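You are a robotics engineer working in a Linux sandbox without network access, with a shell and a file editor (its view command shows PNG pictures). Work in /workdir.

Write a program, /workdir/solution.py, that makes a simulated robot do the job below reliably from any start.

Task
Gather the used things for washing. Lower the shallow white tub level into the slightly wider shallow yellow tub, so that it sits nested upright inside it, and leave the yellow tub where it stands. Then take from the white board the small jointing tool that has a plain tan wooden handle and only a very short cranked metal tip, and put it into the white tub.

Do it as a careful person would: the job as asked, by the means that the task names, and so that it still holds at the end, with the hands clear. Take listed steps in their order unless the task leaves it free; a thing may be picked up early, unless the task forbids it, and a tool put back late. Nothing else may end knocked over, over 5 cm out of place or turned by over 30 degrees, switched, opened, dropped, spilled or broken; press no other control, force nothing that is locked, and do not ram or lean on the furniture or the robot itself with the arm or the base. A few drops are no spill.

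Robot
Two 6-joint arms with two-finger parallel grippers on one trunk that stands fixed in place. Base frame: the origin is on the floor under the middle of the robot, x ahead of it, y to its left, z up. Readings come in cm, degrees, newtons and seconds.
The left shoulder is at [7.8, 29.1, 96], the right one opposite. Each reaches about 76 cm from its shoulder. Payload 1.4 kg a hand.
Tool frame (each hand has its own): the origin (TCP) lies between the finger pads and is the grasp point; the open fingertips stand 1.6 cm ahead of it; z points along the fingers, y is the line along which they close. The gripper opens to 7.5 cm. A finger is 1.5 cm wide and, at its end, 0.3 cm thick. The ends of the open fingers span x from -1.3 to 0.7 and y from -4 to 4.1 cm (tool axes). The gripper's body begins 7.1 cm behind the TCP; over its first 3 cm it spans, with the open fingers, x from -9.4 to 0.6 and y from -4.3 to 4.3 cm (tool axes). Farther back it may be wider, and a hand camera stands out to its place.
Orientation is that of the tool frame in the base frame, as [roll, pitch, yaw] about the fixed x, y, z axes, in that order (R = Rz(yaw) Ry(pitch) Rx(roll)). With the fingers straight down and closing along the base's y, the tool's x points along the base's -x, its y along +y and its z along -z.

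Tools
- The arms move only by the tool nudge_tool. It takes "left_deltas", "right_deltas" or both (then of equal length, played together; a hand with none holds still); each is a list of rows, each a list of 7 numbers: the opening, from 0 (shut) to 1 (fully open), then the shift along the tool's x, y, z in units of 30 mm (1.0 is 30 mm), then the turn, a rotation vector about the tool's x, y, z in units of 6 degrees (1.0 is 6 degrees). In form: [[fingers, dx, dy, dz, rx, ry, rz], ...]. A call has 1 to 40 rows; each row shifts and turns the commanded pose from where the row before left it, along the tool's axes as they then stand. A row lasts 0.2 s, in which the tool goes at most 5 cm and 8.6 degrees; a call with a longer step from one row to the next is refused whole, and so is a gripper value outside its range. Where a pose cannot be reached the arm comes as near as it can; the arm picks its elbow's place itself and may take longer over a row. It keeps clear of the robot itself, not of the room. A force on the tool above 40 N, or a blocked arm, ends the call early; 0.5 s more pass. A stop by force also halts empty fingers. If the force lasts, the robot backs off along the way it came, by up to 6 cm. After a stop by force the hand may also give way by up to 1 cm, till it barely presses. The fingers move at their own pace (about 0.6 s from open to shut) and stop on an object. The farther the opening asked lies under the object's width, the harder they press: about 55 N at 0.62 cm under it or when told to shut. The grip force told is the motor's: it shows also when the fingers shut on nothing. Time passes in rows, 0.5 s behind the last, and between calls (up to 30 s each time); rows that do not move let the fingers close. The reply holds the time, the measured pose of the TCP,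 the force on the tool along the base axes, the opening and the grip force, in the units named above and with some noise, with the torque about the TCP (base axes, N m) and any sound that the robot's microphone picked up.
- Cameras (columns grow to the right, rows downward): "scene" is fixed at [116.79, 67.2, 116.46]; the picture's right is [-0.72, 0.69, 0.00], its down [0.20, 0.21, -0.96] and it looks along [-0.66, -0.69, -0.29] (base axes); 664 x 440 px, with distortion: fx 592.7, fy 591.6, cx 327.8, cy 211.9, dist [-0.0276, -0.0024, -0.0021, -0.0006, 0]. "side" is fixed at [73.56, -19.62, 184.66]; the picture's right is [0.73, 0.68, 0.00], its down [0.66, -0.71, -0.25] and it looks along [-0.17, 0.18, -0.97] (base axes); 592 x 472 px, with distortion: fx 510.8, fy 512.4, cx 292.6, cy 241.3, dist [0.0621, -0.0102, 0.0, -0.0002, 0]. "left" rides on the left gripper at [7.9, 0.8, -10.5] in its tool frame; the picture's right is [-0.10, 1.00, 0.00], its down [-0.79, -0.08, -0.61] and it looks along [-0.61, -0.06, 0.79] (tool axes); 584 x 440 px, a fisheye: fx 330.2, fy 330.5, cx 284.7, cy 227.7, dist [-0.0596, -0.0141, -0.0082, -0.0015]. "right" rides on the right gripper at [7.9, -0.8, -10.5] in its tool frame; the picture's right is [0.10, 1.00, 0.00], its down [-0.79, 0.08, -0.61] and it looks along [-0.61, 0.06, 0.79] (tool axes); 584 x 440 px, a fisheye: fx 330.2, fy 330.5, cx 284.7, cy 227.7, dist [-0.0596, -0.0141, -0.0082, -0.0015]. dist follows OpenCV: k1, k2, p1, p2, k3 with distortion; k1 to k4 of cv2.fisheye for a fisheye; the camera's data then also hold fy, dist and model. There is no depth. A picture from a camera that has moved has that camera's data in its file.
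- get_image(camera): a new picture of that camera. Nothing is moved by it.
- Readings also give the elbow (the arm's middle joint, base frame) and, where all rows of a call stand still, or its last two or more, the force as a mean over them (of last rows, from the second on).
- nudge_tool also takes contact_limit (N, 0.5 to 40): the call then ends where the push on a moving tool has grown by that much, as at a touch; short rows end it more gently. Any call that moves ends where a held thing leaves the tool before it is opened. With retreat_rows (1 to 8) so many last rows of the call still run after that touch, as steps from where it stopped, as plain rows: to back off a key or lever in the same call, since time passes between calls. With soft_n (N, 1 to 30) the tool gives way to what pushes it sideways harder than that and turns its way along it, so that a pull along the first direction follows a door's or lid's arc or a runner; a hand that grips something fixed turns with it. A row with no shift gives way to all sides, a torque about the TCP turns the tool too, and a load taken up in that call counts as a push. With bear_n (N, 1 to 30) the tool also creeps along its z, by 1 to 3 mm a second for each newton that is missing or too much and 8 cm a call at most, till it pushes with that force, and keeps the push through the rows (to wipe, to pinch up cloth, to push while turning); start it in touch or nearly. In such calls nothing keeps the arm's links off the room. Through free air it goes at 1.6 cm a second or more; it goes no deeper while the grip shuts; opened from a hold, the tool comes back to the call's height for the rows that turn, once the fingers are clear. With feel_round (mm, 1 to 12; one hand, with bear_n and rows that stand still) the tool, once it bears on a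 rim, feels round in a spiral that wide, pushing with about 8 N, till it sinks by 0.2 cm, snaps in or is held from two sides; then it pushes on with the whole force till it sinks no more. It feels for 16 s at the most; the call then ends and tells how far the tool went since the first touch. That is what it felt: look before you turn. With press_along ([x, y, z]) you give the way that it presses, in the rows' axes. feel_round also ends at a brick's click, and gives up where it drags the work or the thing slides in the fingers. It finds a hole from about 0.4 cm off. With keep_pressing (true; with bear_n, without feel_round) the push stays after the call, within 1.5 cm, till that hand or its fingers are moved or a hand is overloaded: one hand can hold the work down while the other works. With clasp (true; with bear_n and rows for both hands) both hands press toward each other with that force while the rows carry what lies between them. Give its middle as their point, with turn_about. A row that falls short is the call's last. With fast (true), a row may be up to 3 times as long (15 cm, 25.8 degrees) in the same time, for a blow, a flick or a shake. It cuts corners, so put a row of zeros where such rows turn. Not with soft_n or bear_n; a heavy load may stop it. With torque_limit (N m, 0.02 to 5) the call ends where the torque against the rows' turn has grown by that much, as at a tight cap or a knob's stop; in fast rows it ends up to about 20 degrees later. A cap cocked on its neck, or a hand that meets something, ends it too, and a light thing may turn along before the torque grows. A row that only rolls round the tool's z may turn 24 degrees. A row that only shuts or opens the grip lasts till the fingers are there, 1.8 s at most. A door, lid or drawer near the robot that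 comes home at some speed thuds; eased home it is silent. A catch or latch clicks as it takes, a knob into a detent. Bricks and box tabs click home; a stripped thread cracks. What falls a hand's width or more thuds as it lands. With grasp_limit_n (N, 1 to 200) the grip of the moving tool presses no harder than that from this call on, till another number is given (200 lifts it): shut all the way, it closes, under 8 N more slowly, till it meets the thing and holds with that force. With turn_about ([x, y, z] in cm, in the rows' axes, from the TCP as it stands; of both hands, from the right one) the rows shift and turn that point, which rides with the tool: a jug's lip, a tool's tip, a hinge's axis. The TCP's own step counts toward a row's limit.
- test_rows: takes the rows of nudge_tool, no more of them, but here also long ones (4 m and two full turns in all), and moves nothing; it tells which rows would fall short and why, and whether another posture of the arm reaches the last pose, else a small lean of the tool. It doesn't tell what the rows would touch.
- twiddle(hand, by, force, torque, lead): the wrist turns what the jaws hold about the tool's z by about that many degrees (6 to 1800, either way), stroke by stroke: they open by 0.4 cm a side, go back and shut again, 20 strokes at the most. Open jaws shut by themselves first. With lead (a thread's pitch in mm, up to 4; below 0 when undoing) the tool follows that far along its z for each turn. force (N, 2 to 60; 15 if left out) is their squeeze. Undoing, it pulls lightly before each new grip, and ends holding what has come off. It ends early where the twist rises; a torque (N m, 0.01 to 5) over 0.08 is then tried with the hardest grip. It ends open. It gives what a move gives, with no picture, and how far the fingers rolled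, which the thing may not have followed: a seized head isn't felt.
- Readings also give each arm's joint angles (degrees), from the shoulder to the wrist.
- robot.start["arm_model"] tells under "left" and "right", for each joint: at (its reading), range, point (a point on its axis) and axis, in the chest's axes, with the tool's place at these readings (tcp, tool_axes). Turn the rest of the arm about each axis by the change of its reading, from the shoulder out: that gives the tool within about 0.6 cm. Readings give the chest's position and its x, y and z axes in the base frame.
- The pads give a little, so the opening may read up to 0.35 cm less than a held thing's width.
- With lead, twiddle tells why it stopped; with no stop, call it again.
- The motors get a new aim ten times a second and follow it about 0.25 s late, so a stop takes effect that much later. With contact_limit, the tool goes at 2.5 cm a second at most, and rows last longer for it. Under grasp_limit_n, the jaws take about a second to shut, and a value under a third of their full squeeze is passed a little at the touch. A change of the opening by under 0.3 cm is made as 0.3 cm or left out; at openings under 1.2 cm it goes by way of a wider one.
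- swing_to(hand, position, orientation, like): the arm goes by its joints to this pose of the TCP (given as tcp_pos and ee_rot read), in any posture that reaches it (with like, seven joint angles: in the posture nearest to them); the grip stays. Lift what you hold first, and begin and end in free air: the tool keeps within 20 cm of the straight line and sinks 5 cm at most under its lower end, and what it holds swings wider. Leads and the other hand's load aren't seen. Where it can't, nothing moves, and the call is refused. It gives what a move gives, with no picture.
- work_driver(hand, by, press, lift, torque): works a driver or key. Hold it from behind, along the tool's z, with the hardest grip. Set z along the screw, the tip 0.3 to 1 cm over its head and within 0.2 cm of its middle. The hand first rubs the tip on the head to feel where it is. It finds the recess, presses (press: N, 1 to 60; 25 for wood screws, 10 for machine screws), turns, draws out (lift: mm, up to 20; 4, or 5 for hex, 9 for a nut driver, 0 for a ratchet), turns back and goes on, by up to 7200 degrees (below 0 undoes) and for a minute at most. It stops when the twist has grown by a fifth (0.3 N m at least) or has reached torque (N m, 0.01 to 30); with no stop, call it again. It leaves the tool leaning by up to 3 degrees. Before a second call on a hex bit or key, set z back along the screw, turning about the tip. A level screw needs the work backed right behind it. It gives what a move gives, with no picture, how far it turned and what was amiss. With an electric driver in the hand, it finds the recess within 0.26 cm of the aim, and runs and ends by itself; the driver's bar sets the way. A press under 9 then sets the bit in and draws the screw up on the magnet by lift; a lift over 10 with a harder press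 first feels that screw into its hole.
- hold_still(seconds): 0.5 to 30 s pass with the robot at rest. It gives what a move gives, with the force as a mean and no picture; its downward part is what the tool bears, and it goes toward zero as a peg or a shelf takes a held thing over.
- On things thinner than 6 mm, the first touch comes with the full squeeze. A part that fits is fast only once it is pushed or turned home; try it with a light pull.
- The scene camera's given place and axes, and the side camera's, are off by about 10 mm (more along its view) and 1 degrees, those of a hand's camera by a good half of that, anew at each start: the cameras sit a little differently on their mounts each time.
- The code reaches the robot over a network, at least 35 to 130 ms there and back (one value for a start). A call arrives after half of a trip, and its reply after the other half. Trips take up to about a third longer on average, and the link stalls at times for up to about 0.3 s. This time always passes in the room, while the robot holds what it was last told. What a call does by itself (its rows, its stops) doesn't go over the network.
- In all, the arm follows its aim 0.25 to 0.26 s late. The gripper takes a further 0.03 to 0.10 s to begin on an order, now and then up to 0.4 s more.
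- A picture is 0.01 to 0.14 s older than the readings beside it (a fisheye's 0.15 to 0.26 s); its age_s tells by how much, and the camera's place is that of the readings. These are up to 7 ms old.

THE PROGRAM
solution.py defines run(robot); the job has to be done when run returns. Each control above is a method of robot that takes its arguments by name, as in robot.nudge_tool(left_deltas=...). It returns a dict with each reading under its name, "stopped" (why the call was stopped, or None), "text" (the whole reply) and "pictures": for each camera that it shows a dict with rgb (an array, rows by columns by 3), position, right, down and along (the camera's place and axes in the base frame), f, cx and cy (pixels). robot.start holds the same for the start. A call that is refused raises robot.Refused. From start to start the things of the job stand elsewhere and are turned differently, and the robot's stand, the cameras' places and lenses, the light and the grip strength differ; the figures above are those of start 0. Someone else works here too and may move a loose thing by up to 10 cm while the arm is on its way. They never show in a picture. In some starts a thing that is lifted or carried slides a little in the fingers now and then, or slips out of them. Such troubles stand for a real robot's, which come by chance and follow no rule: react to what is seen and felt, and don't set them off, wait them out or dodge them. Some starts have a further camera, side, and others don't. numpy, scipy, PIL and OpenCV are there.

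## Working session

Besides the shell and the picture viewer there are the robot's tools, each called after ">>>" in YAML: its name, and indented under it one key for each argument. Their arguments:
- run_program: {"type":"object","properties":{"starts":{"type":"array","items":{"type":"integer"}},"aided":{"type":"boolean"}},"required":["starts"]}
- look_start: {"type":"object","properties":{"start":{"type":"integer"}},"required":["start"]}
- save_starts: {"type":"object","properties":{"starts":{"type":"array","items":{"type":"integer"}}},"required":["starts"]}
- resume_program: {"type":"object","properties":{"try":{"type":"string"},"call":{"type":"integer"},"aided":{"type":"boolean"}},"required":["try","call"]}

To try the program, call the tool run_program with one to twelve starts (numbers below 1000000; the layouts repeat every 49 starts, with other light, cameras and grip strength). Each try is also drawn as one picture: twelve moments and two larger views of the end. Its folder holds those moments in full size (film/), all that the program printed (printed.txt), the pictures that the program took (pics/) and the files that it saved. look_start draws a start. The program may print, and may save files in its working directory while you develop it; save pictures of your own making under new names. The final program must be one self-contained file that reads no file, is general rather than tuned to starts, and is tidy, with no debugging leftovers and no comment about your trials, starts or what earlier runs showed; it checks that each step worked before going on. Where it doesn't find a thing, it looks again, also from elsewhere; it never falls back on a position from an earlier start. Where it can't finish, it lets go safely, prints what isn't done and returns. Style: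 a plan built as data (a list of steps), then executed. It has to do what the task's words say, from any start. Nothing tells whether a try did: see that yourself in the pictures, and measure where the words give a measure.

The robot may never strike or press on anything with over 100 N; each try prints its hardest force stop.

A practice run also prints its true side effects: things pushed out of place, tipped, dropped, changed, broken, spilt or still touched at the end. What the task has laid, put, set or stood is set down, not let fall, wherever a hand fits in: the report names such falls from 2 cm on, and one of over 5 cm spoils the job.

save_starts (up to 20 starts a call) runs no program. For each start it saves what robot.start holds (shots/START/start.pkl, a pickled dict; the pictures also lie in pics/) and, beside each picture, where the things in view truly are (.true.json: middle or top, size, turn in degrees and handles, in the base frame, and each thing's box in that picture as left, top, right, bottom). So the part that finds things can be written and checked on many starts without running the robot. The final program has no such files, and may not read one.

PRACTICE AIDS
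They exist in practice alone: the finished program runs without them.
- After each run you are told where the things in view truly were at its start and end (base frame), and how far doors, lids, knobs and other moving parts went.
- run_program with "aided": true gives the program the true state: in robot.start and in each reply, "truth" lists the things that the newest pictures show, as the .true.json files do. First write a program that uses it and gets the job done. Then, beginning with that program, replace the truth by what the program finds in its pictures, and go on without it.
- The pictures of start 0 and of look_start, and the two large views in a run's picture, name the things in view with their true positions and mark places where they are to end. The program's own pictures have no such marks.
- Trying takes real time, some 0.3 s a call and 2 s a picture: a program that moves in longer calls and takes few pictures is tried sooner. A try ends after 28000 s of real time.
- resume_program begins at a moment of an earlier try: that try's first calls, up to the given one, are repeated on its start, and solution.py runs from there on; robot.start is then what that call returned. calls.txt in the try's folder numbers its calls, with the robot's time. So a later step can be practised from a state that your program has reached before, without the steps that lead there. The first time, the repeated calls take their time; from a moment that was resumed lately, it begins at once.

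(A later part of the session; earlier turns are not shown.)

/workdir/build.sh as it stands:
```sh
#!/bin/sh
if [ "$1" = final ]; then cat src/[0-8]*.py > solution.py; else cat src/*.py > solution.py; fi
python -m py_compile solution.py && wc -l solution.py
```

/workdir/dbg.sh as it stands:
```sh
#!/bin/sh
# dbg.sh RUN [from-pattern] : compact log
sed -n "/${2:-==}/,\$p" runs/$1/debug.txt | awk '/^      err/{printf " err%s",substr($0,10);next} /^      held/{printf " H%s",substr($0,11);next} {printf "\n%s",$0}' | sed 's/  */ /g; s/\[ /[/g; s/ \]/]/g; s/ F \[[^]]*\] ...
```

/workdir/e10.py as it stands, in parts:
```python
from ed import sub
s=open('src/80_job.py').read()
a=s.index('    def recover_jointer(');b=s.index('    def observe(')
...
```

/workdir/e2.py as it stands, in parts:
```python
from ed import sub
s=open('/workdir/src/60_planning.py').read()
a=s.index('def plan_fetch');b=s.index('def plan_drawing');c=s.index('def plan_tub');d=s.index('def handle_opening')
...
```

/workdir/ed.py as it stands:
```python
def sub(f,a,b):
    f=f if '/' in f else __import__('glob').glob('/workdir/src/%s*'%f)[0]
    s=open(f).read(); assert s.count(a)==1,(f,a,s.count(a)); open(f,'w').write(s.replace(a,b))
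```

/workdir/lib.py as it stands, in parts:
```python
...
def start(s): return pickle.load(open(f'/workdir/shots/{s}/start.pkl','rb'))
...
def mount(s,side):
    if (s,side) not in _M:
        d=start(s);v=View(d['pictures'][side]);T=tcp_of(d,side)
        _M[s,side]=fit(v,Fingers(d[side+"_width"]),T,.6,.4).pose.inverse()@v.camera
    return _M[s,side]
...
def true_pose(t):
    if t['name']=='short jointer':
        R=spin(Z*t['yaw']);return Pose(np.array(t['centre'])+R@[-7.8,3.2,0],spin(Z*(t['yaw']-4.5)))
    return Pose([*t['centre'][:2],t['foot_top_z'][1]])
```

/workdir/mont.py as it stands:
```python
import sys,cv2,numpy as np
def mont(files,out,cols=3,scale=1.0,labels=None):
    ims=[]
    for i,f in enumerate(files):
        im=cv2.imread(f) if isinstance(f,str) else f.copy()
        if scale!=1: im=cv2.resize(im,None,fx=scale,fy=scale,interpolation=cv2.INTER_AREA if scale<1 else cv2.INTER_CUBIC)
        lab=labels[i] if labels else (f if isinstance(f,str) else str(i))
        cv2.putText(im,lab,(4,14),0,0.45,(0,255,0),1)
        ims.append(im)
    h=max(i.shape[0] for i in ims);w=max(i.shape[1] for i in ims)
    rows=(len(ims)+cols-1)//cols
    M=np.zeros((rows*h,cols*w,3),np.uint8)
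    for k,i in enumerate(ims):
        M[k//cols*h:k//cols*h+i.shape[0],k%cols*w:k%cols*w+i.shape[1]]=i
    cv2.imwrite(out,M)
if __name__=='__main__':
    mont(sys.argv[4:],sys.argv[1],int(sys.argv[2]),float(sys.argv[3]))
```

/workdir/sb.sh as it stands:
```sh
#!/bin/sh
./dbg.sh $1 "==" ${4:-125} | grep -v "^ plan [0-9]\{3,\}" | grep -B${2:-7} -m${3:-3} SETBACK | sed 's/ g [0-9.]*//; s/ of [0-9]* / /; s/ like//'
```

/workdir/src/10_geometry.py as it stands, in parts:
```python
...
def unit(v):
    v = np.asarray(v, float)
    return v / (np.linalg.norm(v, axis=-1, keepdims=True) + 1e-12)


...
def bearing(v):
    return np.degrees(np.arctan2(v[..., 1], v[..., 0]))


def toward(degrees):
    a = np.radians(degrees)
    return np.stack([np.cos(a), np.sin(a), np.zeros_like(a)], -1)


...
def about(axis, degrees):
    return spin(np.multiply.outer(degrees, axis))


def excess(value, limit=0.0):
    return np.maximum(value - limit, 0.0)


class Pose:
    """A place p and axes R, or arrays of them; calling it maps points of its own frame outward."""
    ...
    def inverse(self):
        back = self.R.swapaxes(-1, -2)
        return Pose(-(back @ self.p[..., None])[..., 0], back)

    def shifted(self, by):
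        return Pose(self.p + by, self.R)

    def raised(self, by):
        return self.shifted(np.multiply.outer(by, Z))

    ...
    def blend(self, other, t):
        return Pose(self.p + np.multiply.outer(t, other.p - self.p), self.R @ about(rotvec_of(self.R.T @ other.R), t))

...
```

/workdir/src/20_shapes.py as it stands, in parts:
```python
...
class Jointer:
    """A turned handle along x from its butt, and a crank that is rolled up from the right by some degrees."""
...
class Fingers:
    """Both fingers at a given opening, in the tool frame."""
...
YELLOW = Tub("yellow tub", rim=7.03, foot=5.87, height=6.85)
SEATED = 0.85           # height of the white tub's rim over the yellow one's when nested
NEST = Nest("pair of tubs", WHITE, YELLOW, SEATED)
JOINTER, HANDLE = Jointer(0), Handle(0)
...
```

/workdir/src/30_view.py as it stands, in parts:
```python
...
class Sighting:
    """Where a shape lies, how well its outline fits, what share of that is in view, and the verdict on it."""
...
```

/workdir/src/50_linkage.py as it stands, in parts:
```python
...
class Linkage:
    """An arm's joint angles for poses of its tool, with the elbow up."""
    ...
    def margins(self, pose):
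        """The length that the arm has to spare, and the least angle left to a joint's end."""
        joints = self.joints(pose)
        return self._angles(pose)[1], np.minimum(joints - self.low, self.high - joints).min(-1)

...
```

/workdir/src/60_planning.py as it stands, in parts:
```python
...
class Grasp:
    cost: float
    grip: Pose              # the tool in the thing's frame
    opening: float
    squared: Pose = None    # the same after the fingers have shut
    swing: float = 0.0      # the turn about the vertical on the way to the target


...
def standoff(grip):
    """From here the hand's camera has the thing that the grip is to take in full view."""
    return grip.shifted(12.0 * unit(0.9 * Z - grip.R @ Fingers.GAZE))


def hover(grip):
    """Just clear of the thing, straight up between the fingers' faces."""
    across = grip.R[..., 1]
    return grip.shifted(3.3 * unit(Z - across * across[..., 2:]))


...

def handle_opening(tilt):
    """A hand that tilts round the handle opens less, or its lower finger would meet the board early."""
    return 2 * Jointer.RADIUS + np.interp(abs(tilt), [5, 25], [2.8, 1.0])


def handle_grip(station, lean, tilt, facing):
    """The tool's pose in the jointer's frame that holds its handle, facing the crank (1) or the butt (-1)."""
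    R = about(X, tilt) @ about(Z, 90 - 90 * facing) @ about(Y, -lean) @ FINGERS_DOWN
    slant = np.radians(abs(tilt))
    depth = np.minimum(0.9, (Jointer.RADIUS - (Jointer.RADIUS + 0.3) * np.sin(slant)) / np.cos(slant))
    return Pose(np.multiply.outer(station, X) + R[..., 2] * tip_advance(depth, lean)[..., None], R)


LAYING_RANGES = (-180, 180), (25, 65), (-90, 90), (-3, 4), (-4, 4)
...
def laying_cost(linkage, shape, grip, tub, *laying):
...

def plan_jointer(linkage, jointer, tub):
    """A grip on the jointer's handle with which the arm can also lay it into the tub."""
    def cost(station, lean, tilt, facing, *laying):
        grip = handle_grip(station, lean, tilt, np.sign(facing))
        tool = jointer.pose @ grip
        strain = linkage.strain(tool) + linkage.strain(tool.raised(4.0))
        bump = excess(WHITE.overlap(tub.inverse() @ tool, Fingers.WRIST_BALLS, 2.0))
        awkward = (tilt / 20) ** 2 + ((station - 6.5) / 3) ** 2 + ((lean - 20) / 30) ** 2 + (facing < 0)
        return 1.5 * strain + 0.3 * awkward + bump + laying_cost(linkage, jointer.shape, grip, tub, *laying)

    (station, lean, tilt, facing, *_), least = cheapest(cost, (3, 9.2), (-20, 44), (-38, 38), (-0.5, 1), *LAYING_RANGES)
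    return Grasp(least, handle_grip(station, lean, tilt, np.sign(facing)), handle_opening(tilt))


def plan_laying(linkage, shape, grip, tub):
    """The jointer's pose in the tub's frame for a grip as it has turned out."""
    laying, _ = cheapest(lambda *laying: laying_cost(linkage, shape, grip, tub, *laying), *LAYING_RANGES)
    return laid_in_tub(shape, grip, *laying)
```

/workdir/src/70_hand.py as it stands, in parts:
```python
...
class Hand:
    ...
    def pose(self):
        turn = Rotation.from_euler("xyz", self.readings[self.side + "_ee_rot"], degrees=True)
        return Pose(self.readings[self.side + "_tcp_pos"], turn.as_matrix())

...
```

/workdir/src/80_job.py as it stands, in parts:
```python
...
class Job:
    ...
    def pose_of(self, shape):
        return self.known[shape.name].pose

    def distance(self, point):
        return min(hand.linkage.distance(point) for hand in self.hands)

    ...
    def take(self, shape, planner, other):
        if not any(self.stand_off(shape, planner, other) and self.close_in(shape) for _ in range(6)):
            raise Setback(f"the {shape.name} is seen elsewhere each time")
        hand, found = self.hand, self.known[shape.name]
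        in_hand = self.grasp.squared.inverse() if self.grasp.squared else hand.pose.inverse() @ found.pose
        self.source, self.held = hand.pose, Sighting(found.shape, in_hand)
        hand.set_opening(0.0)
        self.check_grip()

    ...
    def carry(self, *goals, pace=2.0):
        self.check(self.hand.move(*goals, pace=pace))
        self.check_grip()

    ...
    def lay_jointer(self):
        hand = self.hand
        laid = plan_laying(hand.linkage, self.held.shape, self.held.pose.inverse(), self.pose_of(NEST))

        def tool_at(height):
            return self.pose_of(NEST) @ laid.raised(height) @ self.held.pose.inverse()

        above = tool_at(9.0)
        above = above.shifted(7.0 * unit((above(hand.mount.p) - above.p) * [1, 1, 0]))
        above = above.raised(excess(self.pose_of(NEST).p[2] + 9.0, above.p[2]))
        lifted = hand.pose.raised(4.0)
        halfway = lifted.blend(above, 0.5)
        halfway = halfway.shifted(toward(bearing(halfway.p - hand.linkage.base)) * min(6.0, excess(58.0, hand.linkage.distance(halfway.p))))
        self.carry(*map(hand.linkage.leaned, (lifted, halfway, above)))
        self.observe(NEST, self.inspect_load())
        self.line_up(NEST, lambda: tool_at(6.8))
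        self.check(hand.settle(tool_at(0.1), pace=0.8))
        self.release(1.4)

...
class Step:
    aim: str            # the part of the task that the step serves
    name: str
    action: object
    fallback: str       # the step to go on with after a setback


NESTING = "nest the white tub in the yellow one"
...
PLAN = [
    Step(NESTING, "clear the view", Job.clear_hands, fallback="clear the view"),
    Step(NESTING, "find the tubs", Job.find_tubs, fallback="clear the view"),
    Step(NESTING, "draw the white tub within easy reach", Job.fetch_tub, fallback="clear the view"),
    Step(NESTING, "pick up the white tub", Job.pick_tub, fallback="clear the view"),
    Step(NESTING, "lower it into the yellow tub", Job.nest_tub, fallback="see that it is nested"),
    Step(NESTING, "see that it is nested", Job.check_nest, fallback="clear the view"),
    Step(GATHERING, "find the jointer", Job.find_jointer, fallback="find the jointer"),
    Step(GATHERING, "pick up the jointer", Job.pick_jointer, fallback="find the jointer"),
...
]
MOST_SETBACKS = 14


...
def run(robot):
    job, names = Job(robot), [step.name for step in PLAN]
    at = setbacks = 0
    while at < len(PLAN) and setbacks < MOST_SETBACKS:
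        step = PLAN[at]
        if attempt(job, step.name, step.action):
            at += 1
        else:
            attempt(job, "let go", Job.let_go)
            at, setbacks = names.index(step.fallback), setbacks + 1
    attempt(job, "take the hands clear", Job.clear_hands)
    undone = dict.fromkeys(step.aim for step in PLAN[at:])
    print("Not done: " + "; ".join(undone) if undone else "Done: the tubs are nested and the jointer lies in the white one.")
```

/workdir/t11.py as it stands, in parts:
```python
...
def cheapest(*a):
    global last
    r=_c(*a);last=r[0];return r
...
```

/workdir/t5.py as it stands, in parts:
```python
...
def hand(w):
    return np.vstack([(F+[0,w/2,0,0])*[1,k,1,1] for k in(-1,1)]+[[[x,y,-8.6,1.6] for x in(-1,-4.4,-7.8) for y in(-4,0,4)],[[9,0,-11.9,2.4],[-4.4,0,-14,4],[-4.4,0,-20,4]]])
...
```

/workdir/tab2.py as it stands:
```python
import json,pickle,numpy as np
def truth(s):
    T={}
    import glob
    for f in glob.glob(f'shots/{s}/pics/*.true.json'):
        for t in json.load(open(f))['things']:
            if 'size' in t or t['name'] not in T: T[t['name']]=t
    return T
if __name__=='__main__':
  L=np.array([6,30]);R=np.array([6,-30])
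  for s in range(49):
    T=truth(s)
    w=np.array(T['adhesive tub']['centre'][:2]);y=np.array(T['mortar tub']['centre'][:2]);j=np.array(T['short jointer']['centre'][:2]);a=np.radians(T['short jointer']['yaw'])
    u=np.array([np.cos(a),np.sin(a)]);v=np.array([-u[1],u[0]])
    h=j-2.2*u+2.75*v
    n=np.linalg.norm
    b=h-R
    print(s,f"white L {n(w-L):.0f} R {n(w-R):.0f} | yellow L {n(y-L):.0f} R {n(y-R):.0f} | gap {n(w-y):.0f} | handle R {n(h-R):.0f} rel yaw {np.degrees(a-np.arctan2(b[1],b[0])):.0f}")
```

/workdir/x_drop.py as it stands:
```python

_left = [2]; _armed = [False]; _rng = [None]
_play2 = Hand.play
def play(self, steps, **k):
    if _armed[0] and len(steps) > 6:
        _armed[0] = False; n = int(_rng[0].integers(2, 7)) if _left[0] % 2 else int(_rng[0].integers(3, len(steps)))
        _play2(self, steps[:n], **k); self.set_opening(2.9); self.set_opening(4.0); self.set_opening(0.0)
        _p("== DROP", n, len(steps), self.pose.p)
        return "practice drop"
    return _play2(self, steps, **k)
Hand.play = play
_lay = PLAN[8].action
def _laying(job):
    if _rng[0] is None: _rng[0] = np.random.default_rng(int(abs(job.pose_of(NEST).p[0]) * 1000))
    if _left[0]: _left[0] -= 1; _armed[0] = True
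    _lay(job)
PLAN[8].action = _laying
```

```bash
cd /workdir && ./dbg.sh 023_start32 "== pick up the jointer" 135 | sed 's/ g [0-9.]*//; s/ of [0-9]* / /; s/ like//' | head -75
```

```text
== pick up the jointer
 plan 4.0 [5.5 34.1 -38 0.7 56.5 27.6 29.4 1.8 0.5]
 plan 21080.2 [9.2 32.8 -38 -0.5 84.9 53.2 3.1 -0.2 1.3]
 #44 t112 r n14 [68.8 -40.4 91.8] w 7.51 err [0.1 0.2 1] 0.7 m 4.8 43
 v21 jointer OK 0.65 sc 0.66 seen 1.00 [75.2 -34 80.4] [-4 -1 61] mot 0.000
 #46 t115 r n9 [72.1 -33.9 84.1] w 3.59 err [0.2 0.2 0.1] 0.1 m 4.1 48
 #47 t117 r n2 [72.1 -34.1 84.2] w 3.59 err [0.3 -0 0.2] 0.7 m 4.1 48
 #48 t118 r n1 [71.8 -34 84] w 3.59 err [-0 0.1 0] 0.2 m 4.1 48
 v22 jointer OK 0.66 sc 0.67 seen 1.00 [74.8 -33.2 80.7] [-4 -2 61] mot 0.000
 #50 t120 r n1 [71.7 -33.2 84.3] w 3.59 err [0.2 0.1 0.1] 0.3 m 4.5 48
 v23 jointer OK 0.73 sc 0.71 seen 1.00 [74.8 -33.1 80.8] [-4 -2 61] mot 0.002
 #52 t123 r n5 [73.3 -34.1 81.8] w 3.59 err [-0 0.1 0.2] 0.3 m 2.9 48
 v24 jointer OK 0.65 sc 0.70 seen 0.86 [74.7 -33.4 80.4] [-4 -3 61] mot 0.013
 #54 t125 r n1 [73.4 -34.4 81.6] w 3.59 err [0.2 0.1 0.3] 0.5 m 3.0 48
 #55 t126 r n1 [73.4 -34.4 81.6] w 3.59 err [0.2 0.1 0.3] 0.5 m 3.0 48
 #56 t127 r n1 [73.3 -34.4 81.6] w 3.59 err [0.1 0.1 0.3] 0.4 m 3.0 48
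 v25 jointer OK 0.72 sc 0.71 seen 0.82 [74.7 -33.4 80.4] [-4 -3 61] mot 0.016
 #58 t129 r n1 [73.3 -34.4 81.6] w 3.59 err [0.1 0.1 0.3] 0.3 m 3.0 48
 #59 t130 r n1 [73.3 -34.4 81.6] w 3.59 err [0.1 0.1 0.3] 0.3 m 3.0 48
 #60 t132 r n1 [73.3 -34.4 81.6] w 3.59 err [0.1 0.1 0.3] 0.4 m 3.0 48
 v26 jointer OK 0.73 sc 0.71 seen 0.81 [74.8 -33.4 80.4] [-4 -3 61] mot 0.014
 #62 t134 r n2 [73.3 -34.5 81.5] w 2.37 
 v27 jointer OK 0.73 sc 0.74 seen 0.77 [74.8 -33.5 80.4] [-4 -2 62] mot 0.021 H [-0.5 0 2.1] [12 -140 43]
 #64 t137 r n4 [72.6 -34.4 83.5] w 2.37 err [-0.7 0.1 -2] 2.9 m 3.2 48
 v28 jointer OK 0.58 sc 0.63 seen 0.79 [74.1 -33.4 82.3] [-3 -1 62] mot 0.025 H [-0.6 0 2.1] [12 -141 44]
== lay it into the white tub
 plan 2.2 [37.9 28.3 24.2 1.7 0.4]
 #66 t139 r n2 [72.4 -34.4 86.8] w 2.37 
 #67 t140 r n2 [72.5 -34.4 87] w 2.96 
 #68 t142 r n2 [72.5 -34.5 87] w 4.03 
 #69 t144 r n2 [72.6 -34.5 87.3] w 0.0 
== DROP 2 28 [72.6 -34.5 87.3] err [40.6 -25.9 -7] 38.3 m 32.5 25
SETBACK practice drop
 #70 t145 r n2 [72.6 -34.5 87.3] w 1.52 
 #71 t148 r n8 [70.8 -35.1 93.3] w 1.52 err [0 0.1 1] 0.6 m 4.0 47
== see that it lies in the tub
 plan 0.0 [8 25 0]
 plan 0.1 [13.6 25.2 -0.2]
 #72 t152 r n16 [35.7 -9.1 97.4] w 7.51 err [0 -0.1 0.3] 0.9 m 8.0 17
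 v29 pair of tubs OK 0.63 sc 0.70 seen 1.00 [38.7 -5.5 85.3] [-5 -2 0] col 1.26
SETBACK the white tub still looks empty
== find the jointer
 plan 1.1 [31.7 29.3 0.4]
 plan 6.0 [45 47.7 -0.4]
 #74 t158 r n14 [62.3 -32.5 91.9] w 7.51 err [-0 0.2 0.6] 0.7 m 2.7 41
 v30 jointer OK 0.62 sc 0.58 seen 1.00 [77.2 -34.1 80.8] [-1 -1 88] mot 0.000
 v30 jointer OK 0.62 sc 0.58 seen 1.00 [77.2 -34.1 80.8] [-1 -1 88] mot 0.000
 plan 1.2 [32.7 29.6 0.3]
 plan 5.7 [45 46.7 -0.4]
 #76 t164 r n4 [62.8 -30.6 91.3] w 7.51 err [-0.1 0.1 0.1] 0.4 m 2.7 42
 v31 jointer OK 0.58 sc 0.55 seen 1.00 [77.4 -33.8 80.7] [-1 -0 88] mot 0.000
 v31 jointer OK 0.58 sc 0.55 seen 1.00 [77.4 -33.8 80.7] [-1 -0 88] mot 0.000
== pick up the jointer
 plan 59.5 [8.6 14.3 -38 0.6 88.5 34.2 6.5 0.7 0.5]
 plan 14505.9 [9.2 44 -38 -0.4 99.8 51 -26.9 0.5 2.1]
 #78 t174 r n17 [72.2 -37.3 92.4] w 7.51 the arm can't reach that far ['right hand out of reach, approached as far as the arm can
 v32 jointer OK 0.60 sc 0.60 seen 1.00 [78.4 -33.9 81.9] [-4 -5 87] mot 0.000
 plan 129.3 [8.8 15.8 -38 0.7 75.4 34.4 6.2 0.7 0.6]
 plan 16783.7 [9.2 44 -38 -0.4 29.8 60.2 31 -0.6 1.8]
SETBACK the jointer is out of reach
== find the jointer
 plan 1.5 [36.1 30.7 0.3]
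 plan 8.7 [45 50 -0.4]
 #80 t179 r n16 [64 -33.2 90.3] w 7.51 err [-0.5 -0.3 -0.8] 1.9 m 2.6 46
 v33 jointer OK 0.54 sc 0.54 seen 1.00 [78.6 -33.9 79.9] [-1 -2 90] mot 0.000
 v33 jointer10 OK 0.58 sc 0.60 seen 1.00 [78 -34 80.2] [7 6 90] mot 0.000
 plan 1.2 [33.6 29.8 0.4]
 plan 5.9 [45 47.3 -0.4]
 #82 t186 r n4 [62.9 -30.7 90.2] w 7.51 err [-0.3 -0.1 -1] 1.7 m 2.7 43
 v34 jointer OK 0.61 sc 0.55 seen 0.97 [77.2 -33.7 80.8] [-1 -0 87] mot 0.000
 v34 jointer OK 0.61 sc 0.55 seen 0.97 [77.2 -33.7 80.8] [-1 -0 87] mot 0.000
== pick up the jointer
 plan 61.0 [8.5 15.4 -38 0.3 59.2 34.8 8.1 0.7 0.5]
 plan 14065.4 [9.2 44 -38 -0.5 58.7 42.1 2.2 0.9 1.9]
```

```bash
cd /workdir && cat > e11.py <<'E'
from ed import sub
sub('60','''def handle_opening(tilt):
    """A hand that tilts round the handle opens less, or its lower finger would meet the board early."""
    return 2 * Jointer.RADIUS + np.interp(abs(tilt), [5, 25], [2.8, 1.0])
''','''def handle_opening(tilt, skew):
    """A hand that tilts round the handle opens less, or its lower finger would meet the board early."""
    return 2 * Jointer.RADIUS + np.interp(abs(tilt), [5, 25], [2.8, 1.0]) + 0.055 * abs(skew)
''')
sub('60','''def handle_grip(station, lean, tilt, facing):
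    """The tool's pose in the jointer's frame that holds its handle, facing the crank (1) or the butt (-1)."""
    R = about(X, tilt) @''','''def handle_grip(station, lean, tilt, facing, skew):
    """The tool's pose in the jointer's frame that holds its handle, facing the crank (1) or the butt (-1)."""
    R = about(Z, skew) @ about(X, tilt) @''')
s=open('src/60_planning.py').read()
a=s.index('def plan_jointer(');b=s.index('def plan_laying(')
s=s[:a]+'''def shove(tub, tool):
    """How far the hand at this pose would push the pair of tubs aside."""
    balls = Fingers(5.0).balls
    x, y, z = np.moveaxis((tub.inverse() @ tool)(balls[:, :3]), -1, 0)
    beside = YELLOW.rim + YELLOW.slope * np.minimum(z + SEATED, 0.0) - np.hypot(x, y)
    return excess(np.minimum(beside, -z) + balls[:, 3] + 1.5).max(-1)


def plan_jointer(linkage, jointer, tub):
    """A grip on the jointer's handle with which the arm can also lay it into the tub."""
    def cost(station, lean, tilt, facing, skew, *laying):
        grip, squared = (handle_grip(station, lean, tilt, np.sign(facing), angle) for angle in (skew, 0 * skew))
        tool = jointer.pose @ grip
        strain = linkage.strain(tool) + linkage.strain(hover(tool))
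        bump = sum(shove(tub, pose) for pose in (tool, hover(tool), standoff(tool).shifted((tool.p - standoff(tool).p) / 3)))
        awkward = (tilt / 20) ** 2 + ((station - 6.5) / 3) ** 2 + ((lean - 20) / 30) ** 2 + (facing < 0) + abs(skew) / 2.5
        return 2 * strain + 0.3 * awkward + 1.5 * bump + laying_cost(linkage, jointer.shape, squared, tub, *laying)

    ranges = (3, 9.2), (-20, 44), (-38, 38), (-0.5, 1), (-40, 40), *LAYING_RANGES
    (station, lean, tilt, facing, skew, *_), least = cheapest(cost, *ranges)
    grip, squared = (handle_grip(station, lean, tilt, np.sign(facing), angle) for angle in (skew, 0.0))
    return Grasp(least, grip, handle_opening(tilt, skew), squared)


'''+s[b:]
s=s.replace("    squared: Pose = None    # the same after the fingers have shut","    squared: Pose           # the same after the fingers have shut and turned the thing square to them")
open('src/60_planning.py','w').write(s)
sub('80','''        in_hand = self.grasp.squared.inverse() if self.grasp.squared else hand.pose.inverse() @ found.pose
''','''        in_hand = self.grasp.squared.inverse()
        if shape is JOINTER:
            in_hand = hand.pose.inverse() @ found.pose @ self.grasp.grip @ in_hand
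''')
sub('80','''        above = tool_at(9.0)
        above = above.shifted(7.0 * unit((above(hand.mount.p) - above.p) * [1, 1, 0]))
        above = above.raised(excess(self.pose_of(NEST).p[2] + 9.0, above.p[2]))
        lifted = hand.pose.raised(4.0)
        halfway = lifted.blend(above, 0.5)
        halfway = halfway.shifted(toward(bearing(halfway.p - hand.linkage.base)) * min(6.0, excess(58.0, hand.linkage.distance(halfway.p))))
        self.carry(*map(hand.linkage.leaned, (lifted, halfway, above)))
''','''        above = tool_at(9.0)
        short = np.interp(above.R[2, 2], [-0.77, -0.35], [1.0, 7.0])        # a flat hand sees the tub only from before it
        above = above.shifted(-short * toward(bearing(above.R[:, 2])))
        above = above.raised(excess(self.pose_of(NEST).p[2] + 9.0, above.p[2]))
        lifted = hand.pose.raised(4.0)
        halfway = lifted.blend(above, 0.5)
        bow = np.clip(58.0 - hand.linkage.distance(halfway.p), 0.0, 6.0)    # keeps the way off the bench's near edge
        halfway = halfway.shifted(bow * toward(bearing(halfway.p - hand.linkage.base)))
        self.carry(*map(hand.linkage.leaned, (lifted, halfway, above)))
''')
s=open('src/80_job.py').read()
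s=s.replace('''    fallback: str       # the step to go on with after a setback
''','''    fallback: str       # the step to go on with after a setback
    tries: int = 6      # so many setbacks in this step end the job
''').replace('Job.find_tubs, fallback="clear the view"','Job.find_tubs, fallback="clear the view", tries=3').replace('Job.find_jointer, fallback="find the jointer"','Job.find_jointer, fallback="find the jointer", tries=3').replace('MOST_SETBACKS = 14\n','')
s=s.replace('''    at = setbacks = 0
    while at < len(PLAN) and setbacks < MOST_SETBACKS:
''','''    at, tries_left = 0, {step.name: step.tries for step in PLAN}
    while at < len(PLAN) and tries_left[names[at]]:
''').replace('''            at, setbacks = names.index(step.fallback), setbacks + 1
''','''            tries_left[step.name] -= 1
            at = names.index(step.fallback)
''')
open('src/80_job.py','w').write(s)
E
python e11.py && cat t11.py
```

```text
from lib import *
import lib
from multiprocessing import Pool
np.set_printoptions(precision=0,suppress=True,linewidth=170)
_c=cheapest
def cheapest(*a):
    global last
    r=_c(*a);last=r[0];return r
lib.cheapest=cheapest
def one(s):
    T=truth(s);d=start(s);L={k:Linkage(d['arm_model'][k],np.array(d['chest position'])) for k in('left','right')}
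    w,y,j=[true_pose(T[n]) for n in('adhesive tub','mortar tub','short jointer')];o=[];pre=''
    l=L['left']
    if l.distance(w.p)>EASY_REACH:
        g=plan_fetch(l,Sighting(WHITE,w),y);x=last;tool=w@g.grip;w=tool@g.squared.inverse();sh=plan_drawing(l,tool,w,y);w=w.shifted(sh)
        pre='\n    fetch %.1f %s sp %.1f shift %s -> %.0f gap %.1f'%(g.cost,x,l.margins(tool)[0],sh,l.distance(w.p),norm(w.p-y.p)-14)
    for k in L:
        g=plan_tub(L[k],Sighting(WHITE,w),y);o.append((g.cost,k,last,L[k].margins(w@g.grip)[0]))
    c,k,x,sp=min(o,key=lambda a:a[0])
    g=plan_jointer(L['right'],Sighting(JOINTER,j),y.raised(.85));x2=last
    p=plan_laying(L['right'],JOINTER,g.grip,y.raised(.85))
    return '%2d %s %.1f %s sp %.1f | %.1f %s sp %.1f | sp %.1f drop %.1f %s ctr %.1f'%(s,k[0],c,x[1:],sp,g.cost,x2[:4],L['right'].margins(j@g.grip)[0],L['right'].margins(y.raised(8)@p@g.grip)[0],p(JOINTER.middle)[2]+2.5,last,norm(p([7.8,-2.6,0])[:2]))+pre
if __name__=='__main__':
    with Pool(2) as p: print('\n'.join(p.map(one,[int(a) for a in sys.argv[1:]] or range(49))))
```

```bash
cd /workdir && cat > t12.py <<'E'
from lib import *
import lib
from multiprocessing import Pool
np.set_printoptions(precision=0,suppress=True,linewidth=170)
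_c=cheapest
def cheapest(*a):
    global last
    r=_c(*a);last=r[0];return r
lib.cheapest=cheapest
def one(a):
    s,dx,dy,dyaw=a
    T=truth(s);d=start(s);L=Linkage(d['arm_model']['right'],np.array(d['chest position']))
    y,j=[true_pose(T[n]) for n in('mortar tub','short jointer')]
    j=Pose(j(JOINTER.middle)+[dx,dy,0],about(Z,dyaw)@j.R)@Pose(-JOINTER.middle)
    if dx=='tub': pass
    t=time.time();g=plan_jointer(L,Sighting(JOINTER,j),y.raised(.85));x2=last;t=time.time()-t
    p=plan_laying(L,JOINTER,g.squared,y.raised(.85))
    return '%s %.1f %s sp %.1f shove %.1f| sp %.1f drop %.1f %s %.1fs'%(a,g.cost,x2[:5],L.margins(j@g.grip)[0],shove(y.raised(.85),j@g.grip),L.margins(y.raised(8)@p@g.squared)[0],p(JOINTER.middle)[2]+2.5,last,t)
C=[(s,0,0,0) for s in (0,1,2,8,11,15,21,23,26,32,37,41,44,46,48)]+[(32,2.5,0,26),(23,4,0,0),(23,4,0,20),(26,6,0,10),(1,-8,14.5,0),(1,-8,14.5,-40),(1,-3,20,80),(1,-5,17,180),(1,0,0,90),(1,0,0,180)]
with Pool(2) as p: print('\n'.join(p.map(one,C)))
E
OMP_NUM_THREADS=1 python t12.py
```

```text
(0, 0, 0, 0) 0.4 [ 6. 26.  4.  0.  0.] sp 4.6 shove 0.0| sp 3.0 drop 0.2 [41. 29. -7.  1.  1.] 0.5s
(1, 0, 0, 0) 0.4 [ 7. 24. -1.  0. -0.] sp 3.8 shove 0.0| sp 20.6 drop 0.2 [ 45.  29. -11.   1.   0.] 0.4s
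(2, 0, 0, 0) 0.7 [ 7. 31. -3.  1. -0.] sp 3.6 shove 0.0| sp 22.6 drop 0.5 [36. 28. -5.  1.  1.] 0.4s
(8, 0, 0, 0) 7.4 [  9.   8. -31.   0.  12.] sp 3.1 shove 0.0| sp 2.3 drop 1.8 [112.  51. -20.   0.   2.] 0.3s
(11, 0, 0, 0) 1.8 [ 6. 24. -2.  1. -0.] sp 4.7 shove 0.0| sp 2.1 drop 1.4 [21. 36. 13.  0.  0.] 0.5s
(15, 0, 0, 0) 0.7 [ 7. 30. -3.  1. -0.] sp 3.5 shove 0.0| sp 2.7 drop 0.5 [45. 28. -3.  1.  1.] 0.4s
(21, 0, 0, 0) 0.3 [ 7. 26.  3.  0.  0.] sp 4.4 shove 0.0| sp 2.9 drop 0.2 [ 47.  29. -10.   1.   1.] 0.4s
(23, 0, 0, 0) 3.2 [  7.  35. -37.   1.   0.] sp 2.3 shove 0.0| sp 34.3 drop 1.4 [25. 28. 15.  1.  0.] 0.3s
(26, 0, 0, 0) 1.7 [  8.  20. -32.   1.   0.] sp 2.9 shove 0.0| sp 23.1 drop 0.7 [37. 35.  8.  1.  0.] 0.3s
(32, 0, 0, 0) 3.0 [  7.  30. -38.   1.  -0.] sp 2.3 shove 0.0| sp 30.1 drop 1.2 [46. 32. 17.  1.  0.] 0.4s
(37, 0, 0, 0) 0.8 [ 6. 27.  7.  1. -0.] sp 4.4 shove 0.0| sp 2.2 drop 0.4 [ 44.  31. -10.   1.   1.] 0.3s
(41, 0, 0, 0) 2.5 [ 9. 21. -1.  0.  2.] sp 3.4 shove 0.0| sp 2.3 drop 1.5 [ 95.  43. -30.   0.   2.] 0.4s
(44, 0, 0, 0) 0.3 [ 6. 20.  5.  0.  0.] sp 8.6 shove 0.0| sp 23.0 drop 0.2 [ 45.  29. -17.   1.   0.] 0.3s
(46, 0, 0, 0) 1.7 [  8.  28. -27.   1.   0.] sp 2.7 shove 0.0| sp 35.6 drop 0.7 [25. 34.  6.  1.  0.] 0.4s
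(48, 0, 0, 0) 0.7 [ 7. 30. -3.  1.  0.] sp 3.4 shove 0.0| sp 15.1 drop 0.5 [36. 28. -4.  1.  1.] 0.4s
(32, 2.5, 0, 26) 7.2 [  6.  44. -38.  -0.  28.] sp 1.7 shove 0.0| sp 5.7 drop 0.6 [-121.   34.    4.    1.    1.] 0.4s
(23, 4, 0, 0) 11.5 [  5.  39. -38.   0.  -5.] sp 0.4 shove 0.0| sp 35.5 drop 2.2 [18. 25. 36.  2.  1.] 0.3s
(23, 4, 0, 20) 12.5 [  3.  44. -38.  -0.  40.] sp 0.5 shove 0.0| sp 10.6 drop 0.8 [-144.   36.   17.    1.   -0.] 0.4s
(26, 6, 0, 10) 6.2 [  6.  33. -38.   1. -14.] sp 1.5 shove 0.0| sp 25.8 drop 1.4 [28. 29. 27.  2.  0.] 0.4s
(1, -8, 14.5, 0) 3.3 [ 9. 21. 37.  0. -0.] sp 4.9 shove 1.2| sp 18.2 drop 0.1 [ 49.  28. -58.   1.  -0.] 0.3s
(1, -8, 14.5, -40) 0.9 [ 9.  3. 22.  0.  0.] sp 4.8 shove 0.0| sp 10.6 drop 0.1 [ 49.  28. -39.   1.   0.] 0.4s
(1, -3, 20, 80) 8.1 [  3.  20. -10.   0.   0.] sp 3.2 shove 2.3| sp 19.6 drop 1.5 [26. 25. 11.  1.  1.] 0.4s
(1, -5, 17, 180) 5.2 [  4.  23. -28.  -0.  -0.] sp 3.9 shove 1.3| sp 3.4 drop 1.2 [165.  27.   7.   1.  -0.] 0.4s
(1, 0, 0, 90) 0.5 [  7.   3. -10.   1.  -0.] sp 3.5 shove 0.0| sp 11.6 drop 0.2 [ 37.  29. -12.   1.   1.] 0.3s
(1, 0, 0, 180) 0.6 [ 6. 30.  5. -0. -0.] sp 7.0 shove 0.0| sp 4.4 drop 0.2 [180.  28. -27.   1.   0.] 0.4s
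```

```bash
cd /workdir && python -c "
from ed import sub
sub('10','for _ in range(12):','for _ in range(8 + len(ranges)):')" && ./build.sh && cat x_drop.py >> solution.py
```

```text
1473 solution.py
```

>>> run_program:
  starts: [1,13,44,32,23,28]
  aided: true

```text
start 1: the program ran to its end; ended at 553 s after 215 calls; force stops 0; side effects: none; picture: runs/024_start1/film.png
truly, at the start (base frame, cm): adhesive tub middle [53.5, 12.5, 79.4], turned 28.0 degrees; mortar tub middle [48.5, -9.0, 79.7], turned 122.0 degrees; short jointer middle [63.0, -32.3, 79.2], turned 22.0 degrees
truly, at the end (base frame, cm): adhesive tub middle [48.4, -9.1, 80.7], turned 24.0 degrees; mortar tub middle [48.2, -9.1, 79.7], turned 122.0 degrees; short jointer middle [48.5, -6.1, 82.3], turned 31.0 degrees
truly, parts that move: safety drawer slides from 0 (shut) to 330 (open) mm: 0 at the start, 0 to 0 on the way, 0 at the end
Setback in 'lay it into the white tub': practice drop
Setback in 'see that it lies in the tub': the white tub still looks empty
Setback in 'lay it into the white tub': practice drop
Setback in 'see that it lies in the tub': the white tub still looks empty
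Setback in 'see that it lies in the tub': the white tub isn't seen in the yellow one
Setback in 'find the jointer': can't find the jointer
Done: the tubs are nested and the jointer lies in the white one.
cpu 224 views 89

start 13: the program ran to its end; ended at 834 s after 273 calls; force stops 0; side effects: none; picture: runs/024_start13/film.png
truly, at the start (base frame, cm): adhesive tub middle [65.5, 21.0, 79.4], turned -58.0 degrees; mortar tub middle [43.9, -8.5, 79.7], turned -152.0 degrees; short jointer middle [55.9, -25.2, 79.2], turned 22.0 degrees
truly, at the end (base frame, cm): adhesive tub middle [43.6, -8.8, 80.7], turned -74.0 degrees; mortar tub middle [43.5, -8.7, 79.7], turned -152.0 degrees; short jointer middle [47.2, -15.4, 76.7], turned 23.0 degrees; pointing jointer middle [60.7, -35.5, 79.2], turned -14.0 degrees
truly, parts that move: safety drawer slides from 0 (shut) to 330 (open) mm: 0 at the start, 0 to 0 on the way, 0 at the end
Setback in 'lay it into the white tub': practice drop
Setback in 'see that it lies in the tub': the white tub still looks empty
Setback in 'lay it into the white tub': practice drop
Setback in 'see that it lies in the tub': the white tub still looks empty
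Setback in 'find the jointer': can't find the jointer
Setback in 'find the jointer': can't find the jointer
Setback in 'find the jointer': can't find the jointer
Not done: put the jointer into the white tub
cpu 378 views 117

start 44: the program ran to its end; ended at 264 s after 115 calls; force stops 0; side effects: none; picture: runs/024_start44/film.png
truly, at the start (base frame, cm): adhesive tub middle [59.5, 11.3, 79.4], turned -115.0 degrees; mortar tub middle [37.3, -1.6, 79.7], turned -77.0 degrees; short jointer middle [55.9, -32.3, 79.2], turned 22.0 degrees; tan rag middle [63.6, -8.9, 76.5], its own corners [[71.8, -4.2, 76.9], [57.6, -7.3, 76.3], [59.3, -17.0, 76.7], [62.1, -3.0, 76.3]], 62% lying open
truly, at the end (base frame, cm): adhesive tub middle [36.8, -1.0, 80.7], turned -151.0 degrees; mortar tub middle [36.9, -0.9, 79.7], turned -77.0 degrees; short jointer middle [38.9, -0.6, 83.0], turned 57.0 degrees; pointing jointer middle [60.7, -42.6, 79.2], turned -14.0 degrees
truly, parts that move: safety drawer slides from 0 (shut) to 330 (open) mm: 0 at the start, 0 to 0 on the way, 0 at the end; fixings drawer slides from 0 (shut) to 330 (open) mm: 0 at the start, 0 to 0 on the way, 0 at the end
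Setback in 'lay it into the white tub': practice drop
Setback in 'see that it lies in the tub': the white tub still looks empty
Setback in 'lay it into the white tub': practice drop
Setback in 'see that it lies in the tub': the white tub still looks empty
Done: the tubs are nested and the jointer lies in the white one.
cpu 77 views 43

start 32: the program ran to its end; ended at 274 s after 126 calls; force stops 0; side effects: none; picture: runs/024_start32/film.png
truly, at the start (base frame, cm): adhesive tub middle [53.3, 26.2, 79.4], turned 130.0 degrees; mortar tub middle [38.8, -6.3, 79.7], turned -114.0 degrees; short jointer middle [77.4, -33.3, 79.2], turned 67.0 degrees; tan rag middle [66.3, -11.4, 76.5], its own corners [[68.8, -2.2, 76.9], [60.9, -14.4, 76.3], [69.0, -20.2, 76.7], [61.0, -8.2, 76.3]], 62% lying open
truly, at the end (base frame, cm): adhesive tub middle [38.8, -6.1, 80.7], turned 80.0 degrees; mortar tub middle [38.7, -6.1, 79.7], turned -116.0 degrees; short jointer middle [39.3, -3.6, 82.0], turned 37.0 degrees
truly, parts that move: safety drawer slides from 0 (shut) to 330 (open) mm: 0 at the start, 0 to 0 on the way, 0 at the end; fixings drawer slides from 0 (shut) to 330 (open) mm: 0 at the start, 0 to 0 on the way, 0 at the end
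Setback in 'lay it into the white tub': practice drop
Setback in 'see that it lies in the tub': the white tub still looks empty
Setback in 'lay it into the white tub': practice drop
Setback in 'see that it lies in the tub': the white tub still looks empty
Done: the tubs are nested and the jointer lies in the white one.
cpu 90 views 48

start 23: the program ran to its end; ended at 421 s after 171 calls; force stops 0; side effects: none; picture: runs/024_start23/film.png
truly, at the start (base frame, cm): adhesive tub middle [48.6, 24.2, 79.4], turned 132.0 degrees; mortar tub middle [39.5, -18.9, 79.7], turned 166.0 degrees; short jointer middle [77.4, -23.3, 79.2], turned 67.0 degrees
truly, at the end (base frame, cm): adhesive tub middle [39.4, -18.7, 80.7], turned 63.0 degrees; mortar tub middle [39.3, -18.8, 79.7], turned 165.0 degrees; short jointer middle [81.3, -21.5, 79.2], turned 78.0 degrees
truly, parts that move: safety drawer slides from 0 (shut) to 330 (open) mm: 0 at the start, 0 to 0 on the way, 0 at the end; fixings drawer slides from 0 (shut) to 330 (open) mm: 0 at the start, 0 to 0 on the way, 0 at the end
Setback in 'pick up the jointer': the fingers don't hold the jointer
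Setback in 'pick up the jointer': the arm can't reach that far
Setback in 'pick up the jointer': the arm can't reach that far
Setback in 'pick up the jointer': the arm can't reach that far
Setback in 'pick up the jointer': the arm can't reach that far
Setback in 'pick up the jointer': the arm can't reach that far
Not done: put the jointer into the white tub
cpu 169 views 60

start 28: the program ran to its end; ended at 264 s after 120 calls; force stops 0; side effects: none; picture: runs/024_start28/film.png
truly, at the start (base frame, cm): adhesive tub middle [70.6, 9.1, 79.4], turned -35.0 degrees; mortar tub middle [40.3, 2.8, 79.7], turned -122.0 degrees; short jointer middle [55.9, -32.3, 79.2], turned 22.0 degrees; tan rag middle [63.6, -8.9, 76.5], its own corners [[71.8, -4.2, 76.9], [57.6, -7.3, 76.3], [59.3, -17.0, 76.7], [62.1, -3.0, 76.3]], 62% lying open
truly, at the end (base frame, cm): adhesive tub middle [40.1, 2.8, 80.7], turned -87.0 degrees; mortar tub middle [40.2, 2.9, 79.7], turned -121.0 degrees; short jointer middle [40.1, 5.4, 82.2], turned 44.0 degrees; pointing jointer middle [60.7, -42.6, 79.2], turned -14.0 degrees
truly, parts that move: safety drawer slides from 0 (shut) to 330 (open) mm: 0 at the start, 0 to 0 on the way, 0 at the end
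Setback in 'lay it into the white tub': practice drop
Setback in 'see that it lies in the tub': the white tub still looks empty
Setback in 'lay it into the white tub': practice drop
Setback in 'see that it lies in the tub': the white tub still looks empty
Done: the tubs are nested and the jointer lies in the white one.
cpu 77 views 44
```

```bash
cd /workdir && ./dbg.sh 024_start1 "==" 120 | grep -n "==\|pair of\|SETB" | sed 's/ g [0-9.]*//; s/ of [0-9]* / /; s/ like//' | tail -22| cut -c1-90; ./dbg.sh 024_start13 "==" 120 | grep -A22 "DROP" | tail -22| sed 's/ g [0-9.]*//; s/ of [0-9]* / /; s/ like//' | grep -v "^ plan"
```

```text
127:SETBACK practice drop
130:== see that it lies in the tub
134: v32 pair of tubs OK 0.53 sc 0.64 seen 1.00 [47.5 -9.8 83.7] [1 -1 0] col 0.92
135:SETBACK the white tub still looks empty
136:== find the jointer
147:== pick up the jointer
163:== lay it into the white tub
167: v41 pair of tubs OK 0.66 sc 0.66 seen 0.77 [48.3 -9 82.8] [5 4 0] col 0.95
170: v42 pair of tubs OK 0.61 sc 0.61 seen 0.78 [48.6 -9.1 83] [5 4 0] col 0.98
173: v43 pair of tubs OK 0.61 sc 0.61 seen 0.77 [48.6 -9 83.1] [5 4 0] col 1.00
179:== see that it lies in the tub
183: v44 pair of tubs NO 0.29 sc 0.70 seen 1.00 [47.9 -9.9 83.5] [2 2 -0] col 0.82
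184:SETBACK the white tub isn't seen in the yellow one
185:== find the jointer
281:SETBACK can't find the jointer
282:== find the jointer
304:== pick up the jointer
331:== lay it into the white tub
335: v86 pair of tubs OK 0.75 sc 0.75 seen 0.56 [48 -9 83.5] [1 7 0] col 1.00
338: v87 pair of tubs OK 0.77 sc 0.77 seen 0.60 [48 -8.9 83.5] [0 8 0] col 1.00
343:== see that it lies in the tub
347: v88 pair of tubs OK 0.46 sc 0.61 seen 1.00 [47.6 -9.7 83.6] [-2 3 0] col 0.90
SETBACK practice drop
 #88 t181 r n2 [44.9 -9.3 93.2] w 1.5 
 #89 t184 r n7 [43.1 -9.3 98.8] w 1.5 err [-0 0.1 0.4] 0.3 m 14.5 58
== see that it lies in the tub
 #90 t186 r n8 [41.7 -10.2 97.5] w 7.46 err [-0.1 0.2 0.7] 1.5 m 4.4 12
 v32 pair of tubs OK 0.57 sc 0.64 seen 1.00 [44.3 -8 84.3] [3 1 0] col 0.95
SETBACK the white tub still looks empty
== find the jointer
 #92 t190 r n4 [42.4 -10.2 91.7] w 7.46 err [0.3 0.1 0.8] 1.2 m 7.1 25
 v33 jointer NO 0.22 sc 0.28 seen 1.00 [56 -7.1 75.6] [5 4 60] mot 0.000
 v33 jointer20 NO 0.16 sc 0.42 seen 0.96 [45.7 -17.6 79] [-9 10 -157] mot 0.000
 #94 t197 r n6 [31.2 -10.9 90.6] w 7.46 err [0.1 -0.3 -0.3] 1.3 m 15.3 34
 v34 jointer NO 0.12 sc 0.28 seen 0.76 [52.8 -11.5 75.7] [-0 0 -6] mot 0.006
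 v34 jointer140 OK 0.42 sc 0.66 seen 0.73 [46 -17 79.3] [7 2 23] mot 0.000
```

```bash
cd /workdir && ./dbg.sh 024_start23 "== find the jointer" 135 | sed 's/ g [0-9.]*//; s/ of [0-9]* / /; s/ like//' | grep -v "^ plan [0-9]\{3,\}" | head -62
```

```text
== find the jointer
 #33 t75 r n8 [46.9 -29.9 96.1] w 7.5 err [-0.1 0.1 0.1] 0.5 m 6.2 20
 v14 jointer NO 0.37 sc 0.53 seen 0.97 [76 41.6 75] [-3 2 135] mot 0.000
 #35 t81 r n6 [58.7 -29.8 100.1] w 7.5 err [-0.3 0.2 0.1] 0.7 m 4.4 41
 v15 jointer OK 0.55 sc 0.62 seen 1.00 [73.2 -23.4 77.3] [1 4 57] mot 0.000
 plan 1.0 [31 29.2 0.5]
 plan 3.7 [45 39 -0.8]
 #37 t86 r n6 [62 -24.5 90.5] w 7.5 err [0.1 -0.3 -0.4] 0.5 m 2.7 41
 v16 jointer OK 0.59 sc 0.56 seen 1.00 [74.6 -23.5 76.8] [5 2 62] mot 0.000
== pick up the jointer
 plan 3.2 [7 33.9 -38 0.6 -0.1 16.2 29.1 18.3 1.1 0.3]
 #39 t93 r n13 [69.4 -29.2 86.8] w 7.5 err [0.4 0.1 -0.2] 0.3 m 6.7 51
 v17 jointer OK 0.68 sc 0.69 seen 1.00 [74.6 -23.2 77.1] [4 3 60] mot 0.000
 #41 t97 r n9 [71.7 -22.2 79.3] w 3.6 err [-0.5 -0.1 -1.4] 1.9 m 3.8 52
 #42 t98 r n2 [72.1 -22.2 79.8] w 3.6 err [-0.1 -0.1 -0.9] 0.7 m 3.8 52
 #43 t100 r n1 [72.1 -22.1 80.4] w 3.6 err [-0.1 -0 -0.3] 0.5 m 3.8 52
 v18 jointer OK 0.56 sc 0.58 seen 0.96 [77.4 -21.5 77.2] [4 3 60] mot 0.000
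 v18 jointer OK 0.56 sc 0.58 seen 0.97 [77.5 -21.5 77.2] [4 3 60] mot 0.000
 #45 t104 r n3 [70.8 -20.9 83.6] w 3.6 err [0.4 0.1 0.6] 1.1 m 5.1 59
 plan 6.1 [4.1 35.6 -38 0.3 0 36.1 25.2 37.7 1.9 0]
 #46 t108 r n8 [70 -29.6 87.3] w 7.5 err [-0.2 0.2 -0.1] 0.2 m 5.7 52
 v19 jointer OK 0.64 sc 0.67 seen 1.00 [77 -21.6 77.2] [4 3 59] mot 0.000
 #48 t111 r n9 [72.4 -23.1 79.7] w 3.6 err [-0.7 -0.1 -1.2] 1.9 m 3.3 51
 #49 t113 r n3 [73.3 -22.9 80.8] w 3.6 err [0.2 -0 -0.1] 0.3 m 3.3 51
 v20 jointer OK 0.62 sc 0.65 seen 1.00 [77.5 -21.5 77.3] [4 3 60] mot 0.000
 #51 t116 r n5 [76 -23.8 79.5] w 3.6 err [0.6 0.1 1.2] 1.4 m 1.2 36
 #52 t117 r n1 [75.6 -23.8 78.9] w 3.6 err [0.3 0.1 0.6] 0.6 m 1.2 36
 #53 t119 r n2 [75.5 -23.9 78.8] w 3.59 err [0.1 0 0.5] 0.9 m 1.2 36
 v21 jointer OK 0.56 sc 0.56 seen 0.89 [78.1 -22 77.4] [4 3 61] mot 0.005
 v21 jointer NO 0.33 sc 0.37 seen 1.00 [81.3 -29.5 76.9] [-4 -9 -159] mot 0.000
 #55 t122 r n1 [75.3 -24.5 76.3] w 3.59 err [-0.8 -0.1 -2.1] 2.7 m 0.5 28
 #56 t124 r n2 [76.7 -24.2 78.9] w 3.59 err [0.6 0.2 0.5] 1.8 m 0.5 28
 #57 t125 r n1 [76 -24.5 78.9] w 3.59 err [-0.1 -0 0.5] 0.8 m 0.5 28
 v22 jointer OK 0.53 sc 0.56 seen 0.86 [78.6 -22 77.4] [5 3 61] mot 0.001
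 v22 jointer NO 0.29 sc 0.32 seen 0.74 [89 -13 76.9] [-6 -4 -94] mot 0.004
 #59 t128 r n1 [75.1 -24.5 76.2] w 3.6 err [-1.4 -0.1 -2.3] 4.5 m 0.1 17
 #60 t130 r n4 [77.7 -24.3 81.8] w 3.6 err [1.1 0.1 3.4] 3.9 m 0.1 17
 #61 t132 r n4 [76.7 -24.4 78.8] w 3.6 err [0.1 0 0.4] 0.3 m 0.1 17
 v23 jointer OK 0.36 sc 0.34 seen 0.82 [80.2 -22.9 77.7] [5 5 63] mot 0.000
 v23 jointer NO 0.11 sc 0.28 seen 0.91 [86 -21.9 76.5] [-5 -3 -112] mot 0.003
 #63 t136 r n2 [76.5 -24.3 78.4] w 0.0 
SETBACK the fingers don't hold the jointer
 #64 t138 r n2 [76.5 -24.4 78.3] w 1.5 
 #65 t141 r n9 [75.2 -24.9 86.4] w 1.5 err [0.5 0.2 3] 2.7 m 1.6 41
 #66 t143 r n4 [72.1 -24.1 86.3] w 1.5 stopped in row 6 (right hand): the arm was blocked; the commanded pose is now the measured
== find the jointer
 plan 1.8 [38.1 31.6 0.6]
 plan 5.2 [45 45.1 -0.8]
 #67 t146 r n12 [65.6 -23.6 90.6] w 7.5 ['stops so far: 1'] err [0.3 0.3 -0.1] 0.6 m 2.6 48
 v24 jointer NO 0.33 sc 0.43 seen 1.00 [76.6 -8.3 79.4] [-6 8 -24] mot 0.000
 v24 jointer150 OK 0.50 sc 0.54 seen 1.00 [76.8 -22.2 77.8] [-1 4 61] mot 0.000
 plan 1.2 [33.3 29.9 0.6]
 plan 3.4 [45 37.5 -0.8]
 #69 t153 r n4 [62.9 -20.9 91] w 7.5 ['stops so far: 1'] err [0.4 -0.1 0.2] 0.7 m 2.7 43
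 v25 jointer OK 0.59 sc 0.58 seen 1.00 [77.9 -22.2 76.6] [5 3 69] mot 0.000
 v25 jointer OK 0.58 sc 0.58 seen 1.00 [77.9 -22.2 76.6] [5 3 69] mot 0.000
== pick up the jointer
 plan 9.4 [4 35.5 -38 0.2 -4.6 -32.9 25 34.9 1.8 -0.8]
 #71 t163 r n13 [71.7 -31 87.2] w 7.5 ['stops so far: 1'] err [0.3 0.2 0.5] 0.8 m 4.4 48
 v26 jointer OK 0.59 sc 0.60 seen 1.00 [78 -21.7 77.4] [5 3 67] mot 0.000
 #73 t167 r n9 [74.2 -23.5 80.6] w 3.8 ['stops so far: 1'] err [-0.2 -0.1 -0.3] 0.9 m 2.1 45
```

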